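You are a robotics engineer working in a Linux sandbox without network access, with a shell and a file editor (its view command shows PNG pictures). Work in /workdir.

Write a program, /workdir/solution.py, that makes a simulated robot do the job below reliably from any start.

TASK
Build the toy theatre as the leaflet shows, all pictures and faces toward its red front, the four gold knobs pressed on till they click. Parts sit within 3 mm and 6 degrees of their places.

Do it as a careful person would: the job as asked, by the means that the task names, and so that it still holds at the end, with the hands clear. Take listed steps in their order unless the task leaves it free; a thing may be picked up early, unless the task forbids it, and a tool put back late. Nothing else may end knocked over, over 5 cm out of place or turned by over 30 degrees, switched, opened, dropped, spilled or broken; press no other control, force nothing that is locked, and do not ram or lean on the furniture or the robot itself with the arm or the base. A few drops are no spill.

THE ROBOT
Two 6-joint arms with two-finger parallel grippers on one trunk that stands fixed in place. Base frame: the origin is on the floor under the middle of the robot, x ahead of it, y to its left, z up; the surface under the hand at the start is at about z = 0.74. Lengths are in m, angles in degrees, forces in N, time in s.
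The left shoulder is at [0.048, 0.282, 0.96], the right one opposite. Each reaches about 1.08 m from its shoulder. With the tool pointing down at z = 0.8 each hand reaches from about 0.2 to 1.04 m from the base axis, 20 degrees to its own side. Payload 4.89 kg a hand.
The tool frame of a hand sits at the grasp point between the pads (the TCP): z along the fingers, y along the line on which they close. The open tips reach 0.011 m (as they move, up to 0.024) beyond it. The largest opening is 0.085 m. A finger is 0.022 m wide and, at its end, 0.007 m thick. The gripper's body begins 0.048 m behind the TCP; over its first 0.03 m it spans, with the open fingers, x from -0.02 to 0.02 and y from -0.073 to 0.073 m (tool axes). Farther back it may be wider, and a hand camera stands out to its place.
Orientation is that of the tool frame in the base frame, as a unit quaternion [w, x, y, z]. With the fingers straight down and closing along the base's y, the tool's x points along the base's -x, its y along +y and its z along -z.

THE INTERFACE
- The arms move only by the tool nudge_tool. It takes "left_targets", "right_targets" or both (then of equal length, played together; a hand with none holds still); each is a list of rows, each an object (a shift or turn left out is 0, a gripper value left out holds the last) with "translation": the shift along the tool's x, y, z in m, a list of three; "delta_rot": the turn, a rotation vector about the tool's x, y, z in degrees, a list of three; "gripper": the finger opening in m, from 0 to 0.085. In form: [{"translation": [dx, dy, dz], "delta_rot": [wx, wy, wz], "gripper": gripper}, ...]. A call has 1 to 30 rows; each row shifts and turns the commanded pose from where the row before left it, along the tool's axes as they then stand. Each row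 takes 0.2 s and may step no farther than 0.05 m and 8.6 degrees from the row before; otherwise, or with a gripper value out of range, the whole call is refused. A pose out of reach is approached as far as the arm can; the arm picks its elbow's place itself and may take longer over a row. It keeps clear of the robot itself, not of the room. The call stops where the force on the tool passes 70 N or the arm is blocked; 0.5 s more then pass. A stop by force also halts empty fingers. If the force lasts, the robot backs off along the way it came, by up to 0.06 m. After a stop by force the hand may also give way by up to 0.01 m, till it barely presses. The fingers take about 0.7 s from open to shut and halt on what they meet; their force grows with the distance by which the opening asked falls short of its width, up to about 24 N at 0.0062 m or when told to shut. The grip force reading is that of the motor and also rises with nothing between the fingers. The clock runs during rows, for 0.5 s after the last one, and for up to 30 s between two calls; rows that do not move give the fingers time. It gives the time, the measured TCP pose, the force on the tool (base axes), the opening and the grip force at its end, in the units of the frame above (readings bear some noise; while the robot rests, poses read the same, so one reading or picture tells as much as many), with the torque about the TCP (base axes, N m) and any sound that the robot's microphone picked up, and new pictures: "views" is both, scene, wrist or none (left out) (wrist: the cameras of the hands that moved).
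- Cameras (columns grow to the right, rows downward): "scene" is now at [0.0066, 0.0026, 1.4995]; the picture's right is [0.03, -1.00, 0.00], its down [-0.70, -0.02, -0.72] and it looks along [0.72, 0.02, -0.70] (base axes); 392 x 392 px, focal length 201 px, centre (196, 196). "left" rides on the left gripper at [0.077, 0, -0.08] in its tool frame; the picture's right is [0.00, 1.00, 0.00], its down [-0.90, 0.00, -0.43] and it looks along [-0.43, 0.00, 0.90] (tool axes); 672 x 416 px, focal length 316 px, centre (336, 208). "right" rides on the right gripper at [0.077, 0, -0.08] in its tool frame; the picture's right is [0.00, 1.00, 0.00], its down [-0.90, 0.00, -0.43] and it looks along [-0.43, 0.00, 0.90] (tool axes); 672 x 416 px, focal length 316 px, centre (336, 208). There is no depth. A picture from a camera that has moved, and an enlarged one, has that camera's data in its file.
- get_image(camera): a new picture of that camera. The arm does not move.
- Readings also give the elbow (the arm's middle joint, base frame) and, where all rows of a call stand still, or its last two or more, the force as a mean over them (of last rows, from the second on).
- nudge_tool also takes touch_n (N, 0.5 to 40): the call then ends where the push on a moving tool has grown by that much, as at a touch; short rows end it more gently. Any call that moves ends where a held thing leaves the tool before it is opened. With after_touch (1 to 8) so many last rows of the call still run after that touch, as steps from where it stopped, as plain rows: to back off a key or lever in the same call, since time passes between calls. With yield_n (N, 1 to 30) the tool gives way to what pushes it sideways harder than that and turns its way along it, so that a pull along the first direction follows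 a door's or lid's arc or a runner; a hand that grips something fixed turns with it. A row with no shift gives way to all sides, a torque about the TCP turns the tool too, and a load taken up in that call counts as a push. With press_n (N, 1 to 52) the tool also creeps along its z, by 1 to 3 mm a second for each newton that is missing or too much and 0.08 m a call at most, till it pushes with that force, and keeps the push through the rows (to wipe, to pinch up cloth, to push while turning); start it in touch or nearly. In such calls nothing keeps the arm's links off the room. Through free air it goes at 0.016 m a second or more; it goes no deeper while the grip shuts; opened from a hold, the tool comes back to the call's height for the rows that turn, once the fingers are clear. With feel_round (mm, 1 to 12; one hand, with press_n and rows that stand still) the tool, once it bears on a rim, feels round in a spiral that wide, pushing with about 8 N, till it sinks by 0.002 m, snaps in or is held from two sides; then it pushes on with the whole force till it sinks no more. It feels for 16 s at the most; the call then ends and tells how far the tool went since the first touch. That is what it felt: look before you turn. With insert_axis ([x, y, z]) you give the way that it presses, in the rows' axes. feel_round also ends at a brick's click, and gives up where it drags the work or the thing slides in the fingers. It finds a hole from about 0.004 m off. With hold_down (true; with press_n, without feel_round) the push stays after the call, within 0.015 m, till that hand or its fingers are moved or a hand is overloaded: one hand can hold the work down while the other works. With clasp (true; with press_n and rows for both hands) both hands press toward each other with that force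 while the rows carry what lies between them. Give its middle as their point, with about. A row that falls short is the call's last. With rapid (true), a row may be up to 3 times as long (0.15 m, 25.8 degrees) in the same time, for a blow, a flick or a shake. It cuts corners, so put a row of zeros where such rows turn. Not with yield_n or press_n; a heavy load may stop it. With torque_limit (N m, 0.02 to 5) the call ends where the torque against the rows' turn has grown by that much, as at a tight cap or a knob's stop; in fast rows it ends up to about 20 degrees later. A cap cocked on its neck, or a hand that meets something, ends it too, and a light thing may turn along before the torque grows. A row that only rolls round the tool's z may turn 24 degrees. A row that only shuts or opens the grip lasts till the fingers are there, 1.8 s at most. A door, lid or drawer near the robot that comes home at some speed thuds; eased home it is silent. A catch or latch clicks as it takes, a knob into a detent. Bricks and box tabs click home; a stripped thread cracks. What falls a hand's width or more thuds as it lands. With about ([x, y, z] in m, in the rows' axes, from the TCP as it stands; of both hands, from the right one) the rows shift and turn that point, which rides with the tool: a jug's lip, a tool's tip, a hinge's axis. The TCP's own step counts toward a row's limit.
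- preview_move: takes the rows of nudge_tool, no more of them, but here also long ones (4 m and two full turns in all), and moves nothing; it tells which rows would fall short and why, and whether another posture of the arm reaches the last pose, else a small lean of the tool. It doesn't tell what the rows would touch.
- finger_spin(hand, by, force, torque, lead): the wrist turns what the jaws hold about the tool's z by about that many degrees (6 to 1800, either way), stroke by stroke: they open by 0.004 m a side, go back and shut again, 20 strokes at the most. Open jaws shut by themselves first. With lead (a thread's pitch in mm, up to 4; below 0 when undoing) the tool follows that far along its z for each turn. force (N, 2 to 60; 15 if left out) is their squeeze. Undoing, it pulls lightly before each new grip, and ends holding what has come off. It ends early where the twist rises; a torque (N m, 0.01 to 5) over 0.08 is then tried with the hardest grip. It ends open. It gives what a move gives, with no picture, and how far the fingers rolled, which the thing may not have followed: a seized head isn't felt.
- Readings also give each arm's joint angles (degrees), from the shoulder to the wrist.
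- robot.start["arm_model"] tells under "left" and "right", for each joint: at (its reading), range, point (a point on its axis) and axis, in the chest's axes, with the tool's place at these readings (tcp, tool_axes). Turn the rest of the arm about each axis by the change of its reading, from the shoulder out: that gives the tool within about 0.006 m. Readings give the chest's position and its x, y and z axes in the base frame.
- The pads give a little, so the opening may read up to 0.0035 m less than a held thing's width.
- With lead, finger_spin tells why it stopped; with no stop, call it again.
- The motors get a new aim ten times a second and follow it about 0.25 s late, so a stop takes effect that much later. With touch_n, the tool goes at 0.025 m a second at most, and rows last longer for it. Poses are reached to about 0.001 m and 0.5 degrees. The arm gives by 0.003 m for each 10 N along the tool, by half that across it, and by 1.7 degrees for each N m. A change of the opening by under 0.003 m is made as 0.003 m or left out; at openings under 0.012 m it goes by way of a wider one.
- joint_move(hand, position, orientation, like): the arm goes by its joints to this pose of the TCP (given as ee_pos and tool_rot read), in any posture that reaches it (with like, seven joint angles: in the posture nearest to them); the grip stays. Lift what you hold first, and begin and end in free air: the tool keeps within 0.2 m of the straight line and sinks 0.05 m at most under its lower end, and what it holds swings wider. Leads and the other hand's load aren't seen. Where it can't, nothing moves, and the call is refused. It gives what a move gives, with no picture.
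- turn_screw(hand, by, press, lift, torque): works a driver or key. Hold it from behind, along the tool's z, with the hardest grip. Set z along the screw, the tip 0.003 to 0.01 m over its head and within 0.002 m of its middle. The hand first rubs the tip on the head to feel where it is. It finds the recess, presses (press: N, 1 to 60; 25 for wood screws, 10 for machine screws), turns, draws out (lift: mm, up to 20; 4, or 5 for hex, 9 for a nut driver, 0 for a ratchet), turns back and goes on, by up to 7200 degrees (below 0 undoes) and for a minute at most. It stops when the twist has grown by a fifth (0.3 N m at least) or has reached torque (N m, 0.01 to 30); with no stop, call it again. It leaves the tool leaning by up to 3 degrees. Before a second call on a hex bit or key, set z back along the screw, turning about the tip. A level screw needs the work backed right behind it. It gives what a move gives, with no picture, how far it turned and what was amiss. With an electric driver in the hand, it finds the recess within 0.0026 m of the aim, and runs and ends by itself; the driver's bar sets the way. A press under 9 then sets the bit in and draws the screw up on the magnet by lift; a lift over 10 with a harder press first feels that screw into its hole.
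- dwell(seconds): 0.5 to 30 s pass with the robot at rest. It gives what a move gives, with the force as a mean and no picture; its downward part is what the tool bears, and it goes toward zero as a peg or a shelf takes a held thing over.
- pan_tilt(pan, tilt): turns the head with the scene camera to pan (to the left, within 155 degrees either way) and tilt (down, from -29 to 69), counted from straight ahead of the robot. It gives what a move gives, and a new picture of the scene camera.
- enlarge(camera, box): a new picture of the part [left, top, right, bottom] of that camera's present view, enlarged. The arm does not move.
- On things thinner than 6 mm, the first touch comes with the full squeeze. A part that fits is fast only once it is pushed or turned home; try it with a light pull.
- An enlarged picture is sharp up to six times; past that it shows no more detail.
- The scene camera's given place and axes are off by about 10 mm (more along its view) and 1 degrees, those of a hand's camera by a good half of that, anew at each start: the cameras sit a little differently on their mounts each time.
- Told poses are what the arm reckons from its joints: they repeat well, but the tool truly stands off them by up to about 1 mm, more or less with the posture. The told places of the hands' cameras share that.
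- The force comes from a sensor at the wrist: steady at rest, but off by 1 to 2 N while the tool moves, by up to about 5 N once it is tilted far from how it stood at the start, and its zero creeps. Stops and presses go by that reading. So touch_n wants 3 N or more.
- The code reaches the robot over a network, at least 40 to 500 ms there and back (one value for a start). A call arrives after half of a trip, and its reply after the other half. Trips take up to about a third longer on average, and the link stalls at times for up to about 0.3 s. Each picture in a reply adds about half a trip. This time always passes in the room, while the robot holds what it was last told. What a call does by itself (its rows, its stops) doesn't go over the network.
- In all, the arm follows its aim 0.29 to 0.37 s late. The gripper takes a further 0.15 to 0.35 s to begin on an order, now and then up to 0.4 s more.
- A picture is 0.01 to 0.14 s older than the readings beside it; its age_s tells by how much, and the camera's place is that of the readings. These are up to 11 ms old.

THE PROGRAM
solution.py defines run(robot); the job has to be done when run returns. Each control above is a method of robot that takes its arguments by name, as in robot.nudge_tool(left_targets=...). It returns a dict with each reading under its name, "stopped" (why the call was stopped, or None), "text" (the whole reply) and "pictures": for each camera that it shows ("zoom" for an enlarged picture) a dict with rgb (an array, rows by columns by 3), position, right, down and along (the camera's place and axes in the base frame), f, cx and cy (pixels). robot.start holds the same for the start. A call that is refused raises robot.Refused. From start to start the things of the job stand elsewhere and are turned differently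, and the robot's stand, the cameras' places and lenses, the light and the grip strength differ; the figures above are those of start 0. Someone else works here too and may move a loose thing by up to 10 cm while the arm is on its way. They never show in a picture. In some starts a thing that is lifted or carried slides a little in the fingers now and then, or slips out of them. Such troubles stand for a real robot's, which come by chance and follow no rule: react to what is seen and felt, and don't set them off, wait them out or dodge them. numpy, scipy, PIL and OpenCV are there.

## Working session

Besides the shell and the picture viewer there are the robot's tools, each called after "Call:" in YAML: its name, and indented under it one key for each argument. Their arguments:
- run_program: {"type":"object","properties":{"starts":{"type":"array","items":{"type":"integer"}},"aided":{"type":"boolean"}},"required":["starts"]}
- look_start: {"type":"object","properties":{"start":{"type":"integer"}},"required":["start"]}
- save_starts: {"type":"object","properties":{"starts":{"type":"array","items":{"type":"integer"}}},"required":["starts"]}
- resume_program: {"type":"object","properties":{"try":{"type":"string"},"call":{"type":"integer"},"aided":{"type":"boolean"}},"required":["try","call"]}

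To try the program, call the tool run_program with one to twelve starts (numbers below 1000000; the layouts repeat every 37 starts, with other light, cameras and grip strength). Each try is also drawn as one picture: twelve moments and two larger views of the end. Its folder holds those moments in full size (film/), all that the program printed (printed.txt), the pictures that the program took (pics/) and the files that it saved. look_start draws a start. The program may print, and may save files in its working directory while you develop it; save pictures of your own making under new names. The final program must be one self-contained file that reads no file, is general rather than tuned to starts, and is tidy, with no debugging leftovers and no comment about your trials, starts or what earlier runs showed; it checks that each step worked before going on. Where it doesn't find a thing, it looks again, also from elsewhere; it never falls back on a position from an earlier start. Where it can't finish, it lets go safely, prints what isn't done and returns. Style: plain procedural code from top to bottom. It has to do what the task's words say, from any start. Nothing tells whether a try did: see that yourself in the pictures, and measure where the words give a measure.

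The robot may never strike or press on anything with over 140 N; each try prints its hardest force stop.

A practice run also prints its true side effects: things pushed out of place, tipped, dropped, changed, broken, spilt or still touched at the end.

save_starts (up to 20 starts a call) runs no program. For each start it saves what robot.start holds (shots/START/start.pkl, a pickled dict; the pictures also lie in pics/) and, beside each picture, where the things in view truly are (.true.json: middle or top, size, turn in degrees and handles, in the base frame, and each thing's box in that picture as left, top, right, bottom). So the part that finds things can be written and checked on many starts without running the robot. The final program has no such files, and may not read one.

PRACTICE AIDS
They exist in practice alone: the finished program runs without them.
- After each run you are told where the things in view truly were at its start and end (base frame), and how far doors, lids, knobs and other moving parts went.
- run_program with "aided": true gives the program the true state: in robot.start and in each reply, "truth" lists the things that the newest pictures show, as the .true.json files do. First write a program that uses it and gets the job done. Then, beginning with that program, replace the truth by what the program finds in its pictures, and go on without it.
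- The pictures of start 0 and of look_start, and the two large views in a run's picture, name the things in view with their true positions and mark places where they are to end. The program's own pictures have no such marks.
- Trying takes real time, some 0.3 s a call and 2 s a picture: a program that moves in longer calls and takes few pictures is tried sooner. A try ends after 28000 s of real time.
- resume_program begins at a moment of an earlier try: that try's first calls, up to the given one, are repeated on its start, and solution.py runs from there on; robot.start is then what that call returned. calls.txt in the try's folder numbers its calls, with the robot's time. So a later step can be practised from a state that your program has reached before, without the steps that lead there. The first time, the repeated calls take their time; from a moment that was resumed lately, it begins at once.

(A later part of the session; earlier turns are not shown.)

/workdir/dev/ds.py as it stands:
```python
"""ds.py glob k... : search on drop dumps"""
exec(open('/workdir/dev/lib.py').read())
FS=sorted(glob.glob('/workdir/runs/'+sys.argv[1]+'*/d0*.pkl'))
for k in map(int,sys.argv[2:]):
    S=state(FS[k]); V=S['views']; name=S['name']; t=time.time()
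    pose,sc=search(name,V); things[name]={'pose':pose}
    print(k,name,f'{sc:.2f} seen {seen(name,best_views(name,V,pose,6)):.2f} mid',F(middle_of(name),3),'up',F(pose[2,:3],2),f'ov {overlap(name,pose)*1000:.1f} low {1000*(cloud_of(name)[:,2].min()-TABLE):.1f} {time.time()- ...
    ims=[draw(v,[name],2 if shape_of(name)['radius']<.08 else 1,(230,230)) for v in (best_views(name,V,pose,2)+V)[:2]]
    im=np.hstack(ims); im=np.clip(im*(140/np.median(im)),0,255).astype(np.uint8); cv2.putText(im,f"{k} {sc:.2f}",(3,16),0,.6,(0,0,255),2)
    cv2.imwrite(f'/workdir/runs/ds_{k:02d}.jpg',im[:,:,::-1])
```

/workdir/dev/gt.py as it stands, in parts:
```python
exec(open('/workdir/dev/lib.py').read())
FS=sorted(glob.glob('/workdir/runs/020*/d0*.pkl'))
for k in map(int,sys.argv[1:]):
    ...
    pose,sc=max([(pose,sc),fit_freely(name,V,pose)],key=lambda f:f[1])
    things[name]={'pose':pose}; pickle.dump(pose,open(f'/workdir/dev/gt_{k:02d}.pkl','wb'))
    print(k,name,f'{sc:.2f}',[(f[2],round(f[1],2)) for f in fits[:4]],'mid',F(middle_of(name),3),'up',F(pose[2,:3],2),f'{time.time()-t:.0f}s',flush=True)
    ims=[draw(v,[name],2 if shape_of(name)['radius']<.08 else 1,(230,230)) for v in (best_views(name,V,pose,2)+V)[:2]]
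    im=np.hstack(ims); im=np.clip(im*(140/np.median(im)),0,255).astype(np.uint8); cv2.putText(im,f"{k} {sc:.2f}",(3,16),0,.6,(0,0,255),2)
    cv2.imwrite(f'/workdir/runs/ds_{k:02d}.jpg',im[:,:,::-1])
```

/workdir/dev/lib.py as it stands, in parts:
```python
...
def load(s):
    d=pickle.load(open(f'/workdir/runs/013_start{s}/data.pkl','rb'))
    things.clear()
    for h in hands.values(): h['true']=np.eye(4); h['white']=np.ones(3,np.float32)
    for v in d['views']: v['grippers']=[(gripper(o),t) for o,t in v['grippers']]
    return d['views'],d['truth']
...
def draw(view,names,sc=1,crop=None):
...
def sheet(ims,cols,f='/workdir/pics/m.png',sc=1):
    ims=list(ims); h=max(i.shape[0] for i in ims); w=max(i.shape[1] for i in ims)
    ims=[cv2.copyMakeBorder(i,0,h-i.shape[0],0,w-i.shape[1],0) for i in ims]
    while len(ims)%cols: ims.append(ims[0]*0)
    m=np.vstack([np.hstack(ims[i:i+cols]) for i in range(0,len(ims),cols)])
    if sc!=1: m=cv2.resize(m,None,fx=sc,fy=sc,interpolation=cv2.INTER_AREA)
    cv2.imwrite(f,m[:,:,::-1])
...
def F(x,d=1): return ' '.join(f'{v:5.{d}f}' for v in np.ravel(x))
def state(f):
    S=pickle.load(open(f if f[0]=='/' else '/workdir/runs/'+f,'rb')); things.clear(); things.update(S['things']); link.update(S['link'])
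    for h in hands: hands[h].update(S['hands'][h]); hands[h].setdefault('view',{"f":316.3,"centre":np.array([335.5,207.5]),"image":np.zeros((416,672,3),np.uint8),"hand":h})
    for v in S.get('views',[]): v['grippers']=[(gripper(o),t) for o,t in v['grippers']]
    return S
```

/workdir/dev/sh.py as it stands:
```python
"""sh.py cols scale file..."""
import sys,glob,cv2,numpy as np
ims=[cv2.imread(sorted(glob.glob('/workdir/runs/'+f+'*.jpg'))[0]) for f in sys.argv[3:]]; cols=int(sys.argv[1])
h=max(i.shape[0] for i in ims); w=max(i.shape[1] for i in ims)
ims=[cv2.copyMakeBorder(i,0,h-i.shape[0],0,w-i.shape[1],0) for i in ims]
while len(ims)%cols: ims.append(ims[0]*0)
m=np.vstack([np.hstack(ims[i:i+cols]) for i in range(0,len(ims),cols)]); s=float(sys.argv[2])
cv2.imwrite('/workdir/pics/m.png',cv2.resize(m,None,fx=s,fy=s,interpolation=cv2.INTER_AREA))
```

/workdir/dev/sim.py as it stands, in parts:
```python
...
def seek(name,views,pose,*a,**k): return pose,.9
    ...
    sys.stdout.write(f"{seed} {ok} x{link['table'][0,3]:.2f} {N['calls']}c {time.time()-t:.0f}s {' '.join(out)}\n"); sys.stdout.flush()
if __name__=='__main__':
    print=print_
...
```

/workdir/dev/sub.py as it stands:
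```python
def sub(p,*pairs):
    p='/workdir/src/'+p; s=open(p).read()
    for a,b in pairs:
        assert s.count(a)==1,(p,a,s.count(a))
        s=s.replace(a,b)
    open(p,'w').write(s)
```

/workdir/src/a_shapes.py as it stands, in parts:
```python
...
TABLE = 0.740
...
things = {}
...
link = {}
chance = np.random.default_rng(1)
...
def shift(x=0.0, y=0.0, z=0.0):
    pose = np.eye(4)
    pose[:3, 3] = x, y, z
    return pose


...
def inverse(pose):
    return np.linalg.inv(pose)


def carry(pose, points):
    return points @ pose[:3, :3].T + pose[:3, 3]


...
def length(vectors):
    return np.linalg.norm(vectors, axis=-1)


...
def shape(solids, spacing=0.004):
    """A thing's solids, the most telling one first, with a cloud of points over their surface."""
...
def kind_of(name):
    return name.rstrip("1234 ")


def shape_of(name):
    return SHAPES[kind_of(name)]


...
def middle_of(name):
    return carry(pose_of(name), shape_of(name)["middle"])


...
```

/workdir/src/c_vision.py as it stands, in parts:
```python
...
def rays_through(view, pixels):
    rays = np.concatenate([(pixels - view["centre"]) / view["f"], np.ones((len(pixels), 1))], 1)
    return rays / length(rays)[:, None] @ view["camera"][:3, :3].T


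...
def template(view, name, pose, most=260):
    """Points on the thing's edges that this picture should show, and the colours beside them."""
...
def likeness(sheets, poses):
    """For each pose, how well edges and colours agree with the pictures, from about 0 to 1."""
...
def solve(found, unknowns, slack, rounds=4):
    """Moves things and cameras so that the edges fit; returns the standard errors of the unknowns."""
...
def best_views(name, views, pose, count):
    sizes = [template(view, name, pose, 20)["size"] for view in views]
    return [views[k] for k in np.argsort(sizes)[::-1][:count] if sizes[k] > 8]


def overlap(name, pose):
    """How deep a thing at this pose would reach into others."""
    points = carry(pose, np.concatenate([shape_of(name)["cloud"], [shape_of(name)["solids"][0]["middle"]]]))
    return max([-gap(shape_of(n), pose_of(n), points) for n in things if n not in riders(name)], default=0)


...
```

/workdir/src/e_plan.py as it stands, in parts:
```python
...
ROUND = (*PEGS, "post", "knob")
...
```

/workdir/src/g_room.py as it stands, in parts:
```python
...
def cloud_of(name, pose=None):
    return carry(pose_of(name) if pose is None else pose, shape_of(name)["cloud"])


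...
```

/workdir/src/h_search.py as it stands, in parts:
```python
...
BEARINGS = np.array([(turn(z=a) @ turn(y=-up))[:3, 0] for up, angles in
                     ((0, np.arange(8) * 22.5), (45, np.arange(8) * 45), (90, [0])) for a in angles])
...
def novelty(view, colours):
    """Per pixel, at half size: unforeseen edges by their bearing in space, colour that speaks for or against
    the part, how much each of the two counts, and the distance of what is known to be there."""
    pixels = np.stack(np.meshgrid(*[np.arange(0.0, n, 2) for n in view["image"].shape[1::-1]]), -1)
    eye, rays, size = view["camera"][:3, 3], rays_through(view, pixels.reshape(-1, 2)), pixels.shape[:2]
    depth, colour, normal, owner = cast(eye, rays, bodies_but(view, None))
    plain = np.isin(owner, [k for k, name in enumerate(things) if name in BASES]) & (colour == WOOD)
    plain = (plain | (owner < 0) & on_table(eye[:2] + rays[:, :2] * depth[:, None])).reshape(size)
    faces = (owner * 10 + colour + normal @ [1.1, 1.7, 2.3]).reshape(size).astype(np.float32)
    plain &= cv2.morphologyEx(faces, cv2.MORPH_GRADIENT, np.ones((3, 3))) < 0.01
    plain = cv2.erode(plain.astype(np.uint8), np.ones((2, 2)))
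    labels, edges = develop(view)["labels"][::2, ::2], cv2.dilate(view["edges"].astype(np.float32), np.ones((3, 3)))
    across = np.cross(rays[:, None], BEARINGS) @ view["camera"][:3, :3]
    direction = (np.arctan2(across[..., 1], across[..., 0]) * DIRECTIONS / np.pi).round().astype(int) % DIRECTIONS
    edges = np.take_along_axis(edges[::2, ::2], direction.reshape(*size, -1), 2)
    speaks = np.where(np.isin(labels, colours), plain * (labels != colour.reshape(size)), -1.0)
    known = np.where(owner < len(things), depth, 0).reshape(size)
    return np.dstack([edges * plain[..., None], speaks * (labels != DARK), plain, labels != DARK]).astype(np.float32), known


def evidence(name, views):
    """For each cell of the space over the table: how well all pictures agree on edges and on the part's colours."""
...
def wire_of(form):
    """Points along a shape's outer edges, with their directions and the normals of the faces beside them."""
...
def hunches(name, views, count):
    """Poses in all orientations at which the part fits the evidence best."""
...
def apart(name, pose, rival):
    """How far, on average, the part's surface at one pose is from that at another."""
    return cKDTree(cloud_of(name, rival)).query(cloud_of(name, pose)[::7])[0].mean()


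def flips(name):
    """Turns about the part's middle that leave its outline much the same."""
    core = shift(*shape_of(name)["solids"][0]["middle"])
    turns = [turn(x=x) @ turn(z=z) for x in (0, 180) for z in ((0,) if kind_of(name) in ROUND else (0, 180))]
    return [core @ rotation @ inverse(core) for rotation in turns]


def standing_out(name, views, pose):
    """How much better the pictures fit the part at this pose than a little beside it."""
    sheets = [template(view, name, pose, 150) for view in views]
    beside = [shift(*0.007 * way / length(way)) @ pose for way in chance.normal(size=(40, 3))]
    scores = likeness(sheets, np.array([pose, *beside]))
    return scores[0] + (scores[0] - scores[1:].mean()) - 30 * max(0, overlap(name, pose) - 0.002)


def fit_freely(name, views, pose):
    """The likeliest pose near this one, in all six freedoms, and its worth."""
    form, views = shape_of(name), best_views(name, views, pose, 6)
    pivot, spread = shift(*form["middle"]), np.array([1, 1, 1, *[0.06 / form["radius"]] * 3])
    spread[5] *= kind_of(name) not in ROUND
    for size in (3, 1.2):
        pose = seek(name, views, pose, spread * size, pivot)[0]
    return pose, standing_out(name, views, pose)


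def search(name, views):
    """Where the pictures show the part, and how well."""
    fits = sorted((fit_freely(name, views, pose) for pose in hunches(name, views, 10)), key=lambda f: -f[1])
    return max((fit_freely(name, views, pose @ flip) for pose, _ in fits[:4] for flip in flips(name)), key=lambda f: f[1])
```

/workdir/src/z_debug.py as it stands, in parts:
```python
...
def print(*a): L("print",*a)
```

View /workdir/pics/m.png

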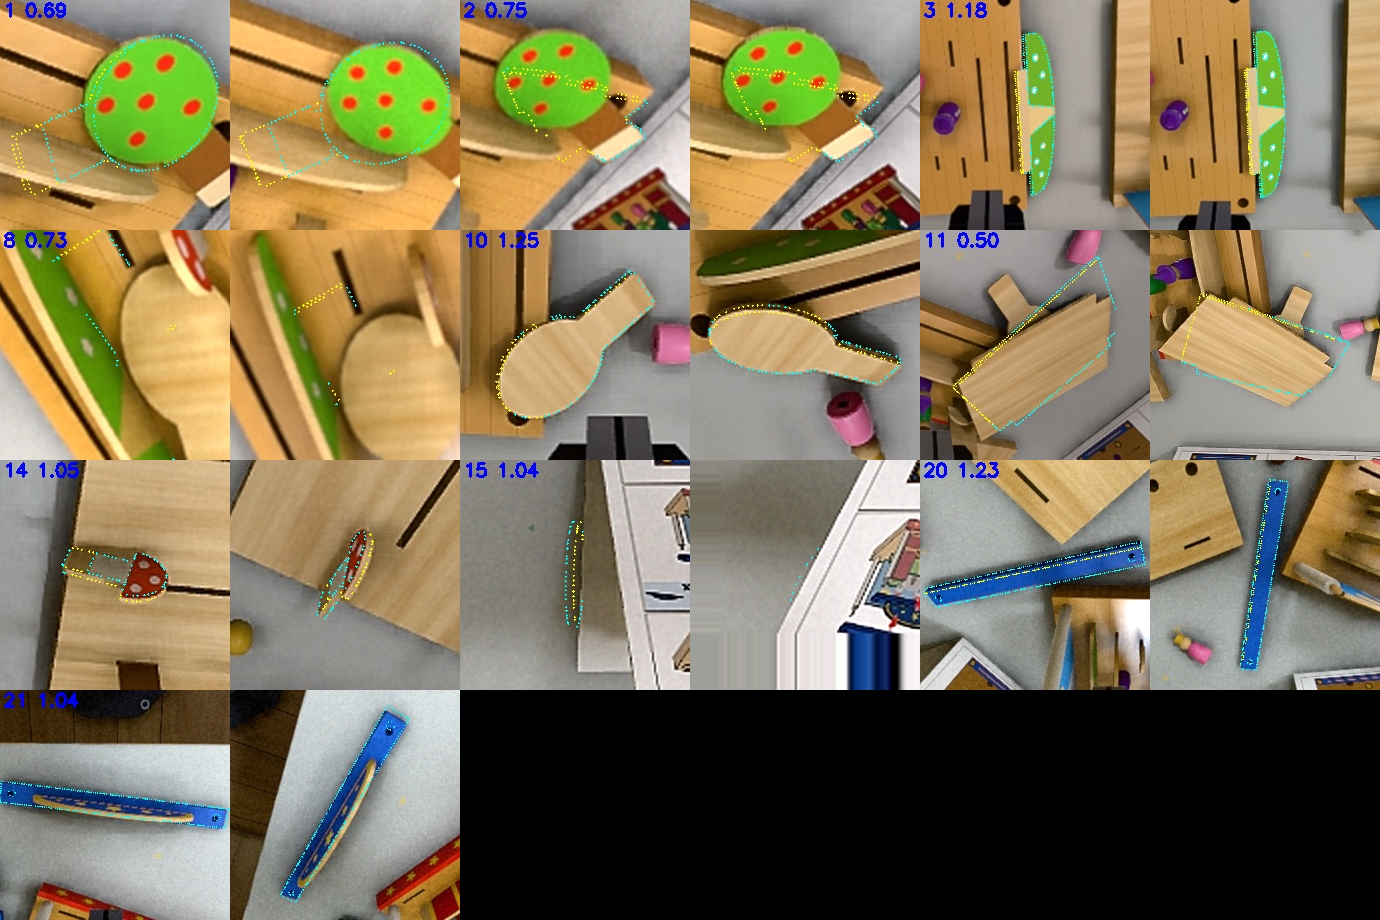

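```bash
cd /workdir/dev; cat > gt2.py <<'E'
exec(open('/workdir/dev/lib.py').read())
FS=sorted(glob.glob('/workdir/runs/020*/d0*.pkl'))
def show(k,name,V,pose,sc):
    things[name]={'pose':pose}
    ims=[draw(v,[name],2 if shape_of(name)['radius']<.08 else 1,(230,230)) for v in (best_views(name,V,pose,2)+V)[:2]]
    im=np.hstack(ims); im=np.clip(im*(140/np.median(im)),0,255).astype(np.uint8); cv2.putText(im,f"{k} {sc:.2f}",(3,16),0,.6,(0,0,255),2)
    cv2.imwrite(f'/workdir/runs/ds_{k:02d}.jpg',im[:,:,::-1])
def tri(V,pts):
    A=0;b=0
    for v,p in zip(V,pts):
        r=rays_through(v,np.array([p],float))[0]; M=np.eye(3)-np.outer(r,r); A=A+M; b=b+M@v['camera'][:3,3]
    return np.linalg.solve(A,b)
if __name__=='__main__':
  # crown centre and foot in views 6,-2,-1 (pixels of the 0.75 sheet)
  G={1:([(266,157),(857-504,76)],[None,(888-504,108)]),8:([(192,750-624),(740-504,772-624),(1264-1008,702-624)],[(240,764-624),(766-504,746-624),(1273-1008,755-624)]),
     15:([(192,1032-936),(768-504,1003-936)],[(250,1022-936),(785-504,1055-936)])}
  for k in map(int,sys.argv[1:]):
    S=state(FS[k]); V=S['views']; name=S['name']; W=[V[6],V[-2],V[-1]]
    if k in G:
        c=tri(W,[np.array(p)/.75 for p in G[k][0]]); core=shape_of(name)['solids'][0]['middle']
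    else: c=carry(pickle.load(open(f'gt_{k:02d}.pkl','rb')),shape_of(name)['middle']); core=shape_of(name)['middle']
    if k==2: c=tri(W,[(250/.75,(460-312)/.75),((770-504)/.75,(448-312)/.75)])
    print(c)
    R=[shift(*c)@np.block([[r,np.zeros((3,1))],[np.array([[0,0,0,1.]])]])@shift(*-core) for r in Rotation.random(260).as_matrix()]
    W=V[6:]
    fits=sorted((seek(name,W[::2],p,(5,5,5,9,9,9),shift(*core)) for p in R if carry(p,shape_of(name)['corners'])[:,2].min()>TABLE-.02),key=lambda f:-f[1]*sum(template(v,name,f[0],20)['size'] for v in W[::2])**.3)
    fits=[fit_freely(name,V,p) for p,_ in fits[:12]]
    pose,sc=max((fit_freely(name,V,p@f) for p,_ in sorted(fits,key=lambda f:-f[1])[:3] for f in flips(name)),key=lambda f:f[1])
    pose,sc=max([(pose,sc),fit_freely(name,V,pose)],key=lambda f:f[1])
    pickle.dump(pose,open(f'/workdir/dev/gt_{k:02d}.pkl','wb')); show(k,name,V,pose,sc)
    print(k,name,f'{sc:.2f} mid',F(middle_of(name),3),'up',F(pose[2,:3],2),flush=True)
E
(python3 gt2.py 1 8 2 > /tmp/a.txt 2>&1 &  python3 gt2.py 11 15 > /tmp/b.txt 2>&1; wait); cat /tmp/a.txt /tmp/b.txt; python3 sh.py 3 1 ds_01 ds_02 ds_08 ds_11 ds_15
```

```text
[0.87  0.077 0.765]
1 apple tree 1.24 mid 0.888 0.070 0.768 up -0.02 -1.00 -0.02
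[ 0.777 -0.102  0.769]
8 apple tree 1.13 mid 0.781 -0.085 0.779 up -0.09  0.98 -0.15
[0.766 0.01  0.784]
2 fir 0.82 mid 0.761 0.014 0.801 up  0.62  0.62  0.49
[0.895 0.006 0.774]
11 backdrop 1.15 mid 0.896 -0.005 0.778 up -0.38  0.92  0.01
[0.522 0.048 0.79 ]
15 apple tree 0.95 mid 0.529 0.069 0.789 up -0.82  0.57  0.10
```

View /workdir/pics/m.png

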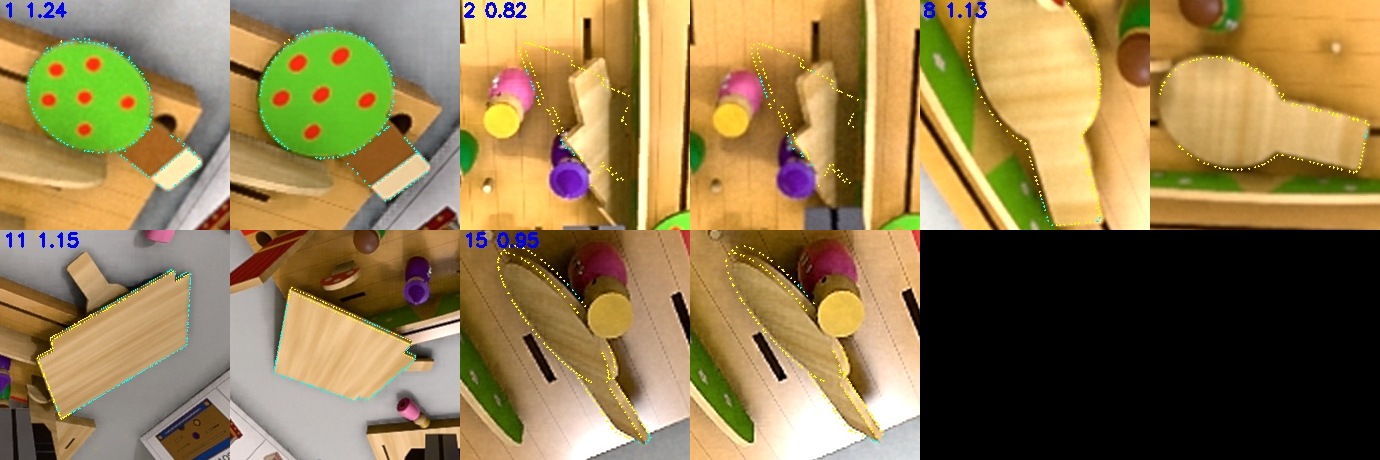

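```bash
cd /workdir/dev; cat > dh.py <<'E'
exec(open('/workdir/dev/lib.py').read())
FS=sorted(glob.glob('/workdir/runs/020*/d0*.pkl'))
for k in map(int,sys.argv[1:]):
    S=state(FS[k]); V=S['views']; name=S['name']; form=shape_of(name)
    field,frame=evidence(name,V); wire=wire_of(form); core=form["solids"][0]["middle"]
    body=(chance.permutation(form["cloud"])[:200]-core)*.9+core
    def parts(P):
        P=inverse(frame)@P; R=P[:3,:3]
        rim=wire[np.not_equal(*(wire[:, 2:] @ R[2] > 0.1).T)]
        c=(carry(P,rim[:,0])/VOXEL).round().astype(int).clip(0,np.array(field.shape[1:])-1); l=np.abs(rim[:,1]@R.T@BEARINGS.T).argmax(1)
        e=field[l,c[:,0],c[:,1],c[:,2]]
        c=(carry(P,body)/VOXEL).round().astype(int).clip(0,np.array(field.shape[1:])-1); b=field[-1,c[:,0],c[:,1],c[:,2]]
        return f'n {len(e)} edge {e.mean():.0f} {np.percentile(e,[10,50,90])} body {b.mean():.0f} {np.percentile(b,[10,50,90])}'
    G=pickle.load(open(f'gt_{k:02d}.pkl','rb'))
    print(k,'true',parts(G))
    for p in hunches(name,V,3): print('   ',f'{apart(name,p,G)*1000:.0f}',F(p[2,:3],2),parts(p))
E
python3 dh.py 1 8 11 15 10 14
```

```text
1 true n 138 edge 7 [ 0.   0.  23.3] body 28 [ 0. 20. 80.]
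    19  0.01 -0.72  0.69 n 141 edge 42 [11. 44. 65.] body 27 [-10.  30.  60.]
    17 -0.62  0.52  0.59 n 146 edge 35 [ 4.  31.  67.5] body 23 [-18.4  20.   70. ]
    7 -0.07  0.99  0.12 n 145 edge 26 [ 0. 16. 76.] body 12 [-90.    0.   70.1]
8 true n 145 edge 11 [ 0.  7. 25.] body -0 [0. 0. 0.]
    158 -0.19 -0.54  0.82 n 144 edge 38 [ 5.6 42.  61.4] body -19 [-72. -12.  44.]
    161 -0.53  0.57 -0.63 n 146 edge 30 [ 4.  32.  52.5] body -13 [-90. -10.  66.]
    55 -0.41  0.15 -0.90 n 146 edge 29 [ 0. 31. 69.] body -19 [-44. -18.   0.]
11 true n 319 edge 14 [ 0.  5. 48.] body 47 [ 0. 60. 87.]
    19 -0.13  0.99 -0.05 n 319 edge 23 [ 0. 15. 58.] body 35 [ 0. 22. 90.]
    20  0.61  0.62 -0.50 n 319 edge 15 [ 0.  2. 48.] body 42 [-100.   55.   90.]
    23 -0.53 -0.84 -0.09 n 319 edge 15 [ 0.  9. 39.] body 57 [26.3 55.  87. ]
15 true n 142 edge 18 [ 0.1 12.  45.7] body -1 [0. 0. 0.]
    427 -0.04  0.38 -0.93 n 144 edge 23 [ 0. 18. 52.] body -26 [-66. -50.  50.]
    417 -0.33 -0.86  0.39 n 143 edge 36 [ 9. 36. 61.] body -33 [-66. -66.  66.]
    420  0.64  0.04  0.77 n 144 edge 31 [ 0. 36. 55.] body -15 [-66.   0.  66.]
10 true n 143 edge 8 [ 0.  3. 19.] body 50 [ 0. 63. 90.]
    17  0.19 -0.78  0.59 n 144 edge 32 [ 5.  24.  73.1] body 45 [ 0. 52. 90.]
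    18 -0.01 -0.76 -0.65 n 145 edge 37 [ 0. 36. 72.] body 35 [ 0. 30. 90.]
    14  0.48 -0.75 -0.44 n 142 edge 33 [ 1.  18.5 80. ] body 43 [-1. 54. 90.]
14 true n 77 edge 31 [ 4.  24.  68.4] body 21 [ 0.  12.  58.4]
    5  0.28  0.14 -0.95 n 91 edge 41 [20. 37. 66.] body 34 [ 0. 37. 62.]
    10  0.71 -0.02 -0.70 n 93 edge 32 [ 3.  28.  64.2] body 18 [ 0. 12. 50.]
    10  0.38 -0.53 -0.76 n 91 edge 41 [12. 38. 70.] body 17 [ 0. 12. 37.]
```

```bash
cd /workdir/dev; python3 - <<'E'
from sub import sub
sub('h_search.py',("np.cross(rays[:, None], BEARINGS) @","np.cross(rays[:, None], BEARINGS @ link[\"table\"][:3, :3].T) @"))
E
python3 dh.py 1 8 11 15 10 14
```

```text
1 true n 138 edge 50 [ 0.  68.5 87. ] body 28 [ 0. 20. 80.]
    3 -0.15  0.99  0.01 n 146 edge 46 [ 0. 59. 85.] body 27 [ 0.  23.5 72.3]
    32  0.30 -0.63 -0.72 n 146 edge 44 [19.5 42.  76. ] body 29 [-9.1 30.  60. ]
    7 -0.19 -0.98  0.10 n 145 edge 48 [ 0. 59. 86.] body 10 [-60.6   0.   70. ]
8 true n 145 edge 74 [50. 81. 88.] body -0 [0. 0. 0.]
    3 -0.09  0.99 -0.12 n 145 edge 75 [60.4 81.  88. ] body -0 [0. 0. 0.]
    4 -0.06 -0.99 -0.14 n 145 edge 72 [44.2 81.  88. ] body -0 [0. 0. 0.]
    9  0.32 -0.95  0.03 n 144 edge 67 [35.  77.5 87. ] body -0 [0. 0. 0.]
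11 true n 319 edge 66 [48.8 66.  85. ] body 47 [ 0. 60. 87.]
    4 -0.40  0.91 -0.01 n 319 edge 64 [45. 65. 85.] body 51 [ 0. 66. 88.]
    10  0.40 -0.92 -0.02 n 319 edge 61 [39. 58. 84.] body 47 [ 0.  47.5 87. ]
    3 -0.36  0.93 -0.02 n 319 edge 58 [25. 63. 87.] body 45 [ 0. 56. 88.]
15 true n 142 edge 54 [ 0.4 59.  85. ] body -1 [0. 0. 0.]
    5  0.87 -0.44  0.21 n 141 edge 64 [41. 69. 87.] body -0 [0. 0. 0.]
    199  0.96  0.03  0.28 n 137 edge 56 [36.2 59.  69. ] body 0 [0. 0. 0.]
    201  0.99 -0.09 -0.05 n 130 edge 51 [34. 50. 69.] body -0 [0. 0. 0.]
10 true n 143 edge 75 [ 9.8 87.  90. ] body 50 [ 0. 63. 90.]
    5  0.27 -0.93  0.24 n 144 edge 71 [ 0.  85.5 90. ] body 52 [ 0. 54. 90.]
    3 -0.20  0.94  0.28 n 143 edge 69 [ 0. 84. 90.] body 51 [ 0. 81. 90.]
    10  0.29 -0.82  0.49 n 144 edge 66 [44.9 74.  87. ] body 52 [ 0. 54. 90.]
14 true n 77 edge 72 [56.8 75.  83. ] body 21 [ 0.  12.  58.4]
    6  0.89 -0.33  0.32 n 92 edge 62 [40.3 69.  79.7] body 17 [ 0. 12. 50.]
    6  0.47  0.26 -0.84 n 91 edge 49 [18. 51. 70.] body 32 [ 0. 25. 62.]
    4  0.58 -0.09 -0.81 n 90 edge 56 [30.  58.  77.1] body 17 [ 0. 12. 50.]
```

```bash
cd /workdir/dev; python3 - <<'E'
p='/workdir/src/h_search.py'; s=open(p).read()
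i=s.index('def standing_out')
s=s[:i]+'''def standing_out(name, views, pose):
    """How much better the pictures fit the part at this pose than a little beside it; about 1.2 if it is there."""
    sheets = [template(view, name, pose, 150) for view in views]
    beside = [shift(*0.007 * way / length(way)) @ pose for way in chance.normal(size=(40, 3))]
    scores = likeness(sheets, np.array([pose, *beside]))
    shown = sum(sheet["size"] for sheet in sheets) / (12000 * shape_of(name)["radius"])
    sunk = max(overlap(name, pose), TABLE - cloud_of(name, pose)[:, 2].min())
    return (2 * scores[0] - scores[1:].mean()) * min(1, shown) ** 0.5 - 30 * max(0, sunk - 0.002)


def freedoms(name):
    """Shifts by 1 mm, and the turns about a part's middle that move its ends as far."""
    arms = shape_of(name)["corners"] - shape_of(name)["middle"]
    turns = [0.06 / length(np.cross(arms, axis)).max() for axis in np.eye(3)]
    return np.array([1, 1, 1, *turns[:2], turns[2] * (kind_of(name) not in ROUND)])


def fit_freely(name, views, pose, sizes=(3, 1.2)):
    """The likeliest pose near this one, in all six freedoms, and its worth."""
    views = best_views(name, views, pose, 6)
    for size in sizes:
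        pose = seek(name, views, pose, freedoms(name) * size, shift(*shape_of(name)["middle"]))[0]
    return pose, standing_out(name, views, pose)


def search(name, views):
    """Where the pictures show the part, and how well."""
    fits = [fit_freely(name, views, pose) for pose in hunches(name, views, 8)]
    for count, turns in ((4, flips(name)), (3, [np.eye(4)] * 2)):
        fits = sorted(fits, key=lambda fit: -fit[1])[:count]
        fits += [fit_freely(name, views, pose @ flip) for pose, _ in fits for flip in turns]
    return max(fits, key=lambda fit: fit[1])
'''
open(p,'w').write(s)
E
(python3 ds.py 020 0 1 2 3 4 5 6 7 8 9 10 > /tmp/a.txt 2>&1 &  python3 ds.py 020 11 12 13 14 15 16 17 18 19 20 21 > /tmp/b.txt 2>&1; wait); cat /tmp/a.txt /tmp/b.txt; python3 sh.py 4 0.85 ds_01 ds_02 ds_03 ds_04  ds_08 ds_10 ds_11 ds_12 ds_14 ds_15 ds_20 ds_21
```

```text
0 green doll 1.21 seen 0.95 mid 0.795 -0.059 0.792 up  0.02  0.02  1.00 ov 0.8 low 25.2 11s
1 apple tree 1.20 seen 0.91 mid 0.888 0.070 0.768 up -0.03 -1.00 -0.02 ov 0.2 low 25.6 16s
2 fir 0.55 seen 0.45 mid 0.854 0.085 0.782 up  0.56 -0.60 -0.57 ov -3.2 low 10.1 16s
3 hill 1.22 seen 0.87 mid 0.796 0.069 0.758 up -0.01 -0.83 -0.55 ov -0.2 low 2.6 18s
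4 apple tree 1.29 seen 0.90 mid 0.791 0.150 0.779 up  0.86  0.02  0.51 ov -1.4 low 1.2 16s
5 curtain 1 1.37 seen 0.97 mid 0.693 -0.161 0.743 up -0.01  1.00 -0.00 ov -5.0 low 0.5 19s
6 wizard 1.17 seen 0.87 mid 0.730 -0.195 0.798 up -0.02  0.02  1.00 ov 0.7 low 25.3 12s
7 queen 1.32 seen 0.95 mid 0.960 -0.089 0.768 up -0.01  0.01  1.00 ov -30.0 low -0.0 11s
8 apple tree 1.15 seen 0.86 mid 0.782 -0.084 0.778 up -0.03  0.99 -0.14 ov -1.0 low 28.5 18s
9 queen 1.40 seen 0.94 mid 0.855 0.083 0.753 up  0.92  0.38 -0.06 ov -30.0 low 1.9 12s
10 apple tree 1.26 seen 0.92 mid 0.855 0.025 0.762 up -0.22  0.93  0.31 ov -0.6 low 1.0 18s
11 backdrop 1.15 seen 0.87 mid 0.896 -0.006 0.778 up -0.38  0.93  0.02 ov -0.7 low -0.8 20s
12 green doll 0.55 seen 0.62 mid 0.793 0.258 0.772 up  0.41  0.78 -0.47 ov 2.0 low 15.0 9s
13 wizard 1.07 seen 0.92 mid 0.400 -0.402 0.753 up -0.95  0.32 -0.01 ov -22.1 low 0.8 9s
14 toadstool 1.08 seen 0.82 mid 0.464 0.256 0.774 up  0.96  0.04  0.29 ov -1.4 low 18.4 13s
15 apple tree 1.08 seen 0.82 mid 0.529 0.072 0.787 up -0.82  0.55  0.16 ov 2.2 low 25.2 16s
16 post 1 0.79 seen 0.79 mid 0.501 -0.139 0.823 up  0.00 -0.01  1.00 ov -3.9 low 1.0 12s
17 green doll 1.24 seen 0.92 mid 0.444 -0.140 0.751 up -0.97 -0.22 -0.10 ov -23.7 low 0.7 11s
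18 queen 1.36 seen 0.93 mid 0.708 -0.245 0.752 up  0.79 -0.62  0.02 ov -30.0 low -0.2 11s
19 curtain 2 1.26 seen 0.91 mid 0.519 0.011 0.787 up  1.00  0.01 -0.01 ov -0.1 low 26.1 18s
20 back bar 1.04 seen 0.93 mid 0.615 -0.150 0.748 up -0.01 -0.26 -0.97 ov -7.6 low -0.2 19s
21 gable 1.19 seen 0.91 mid 0.350 0.016 0.768 up -0.00 -0.03  1.00 ov -30.0 low 1.9 19s
```

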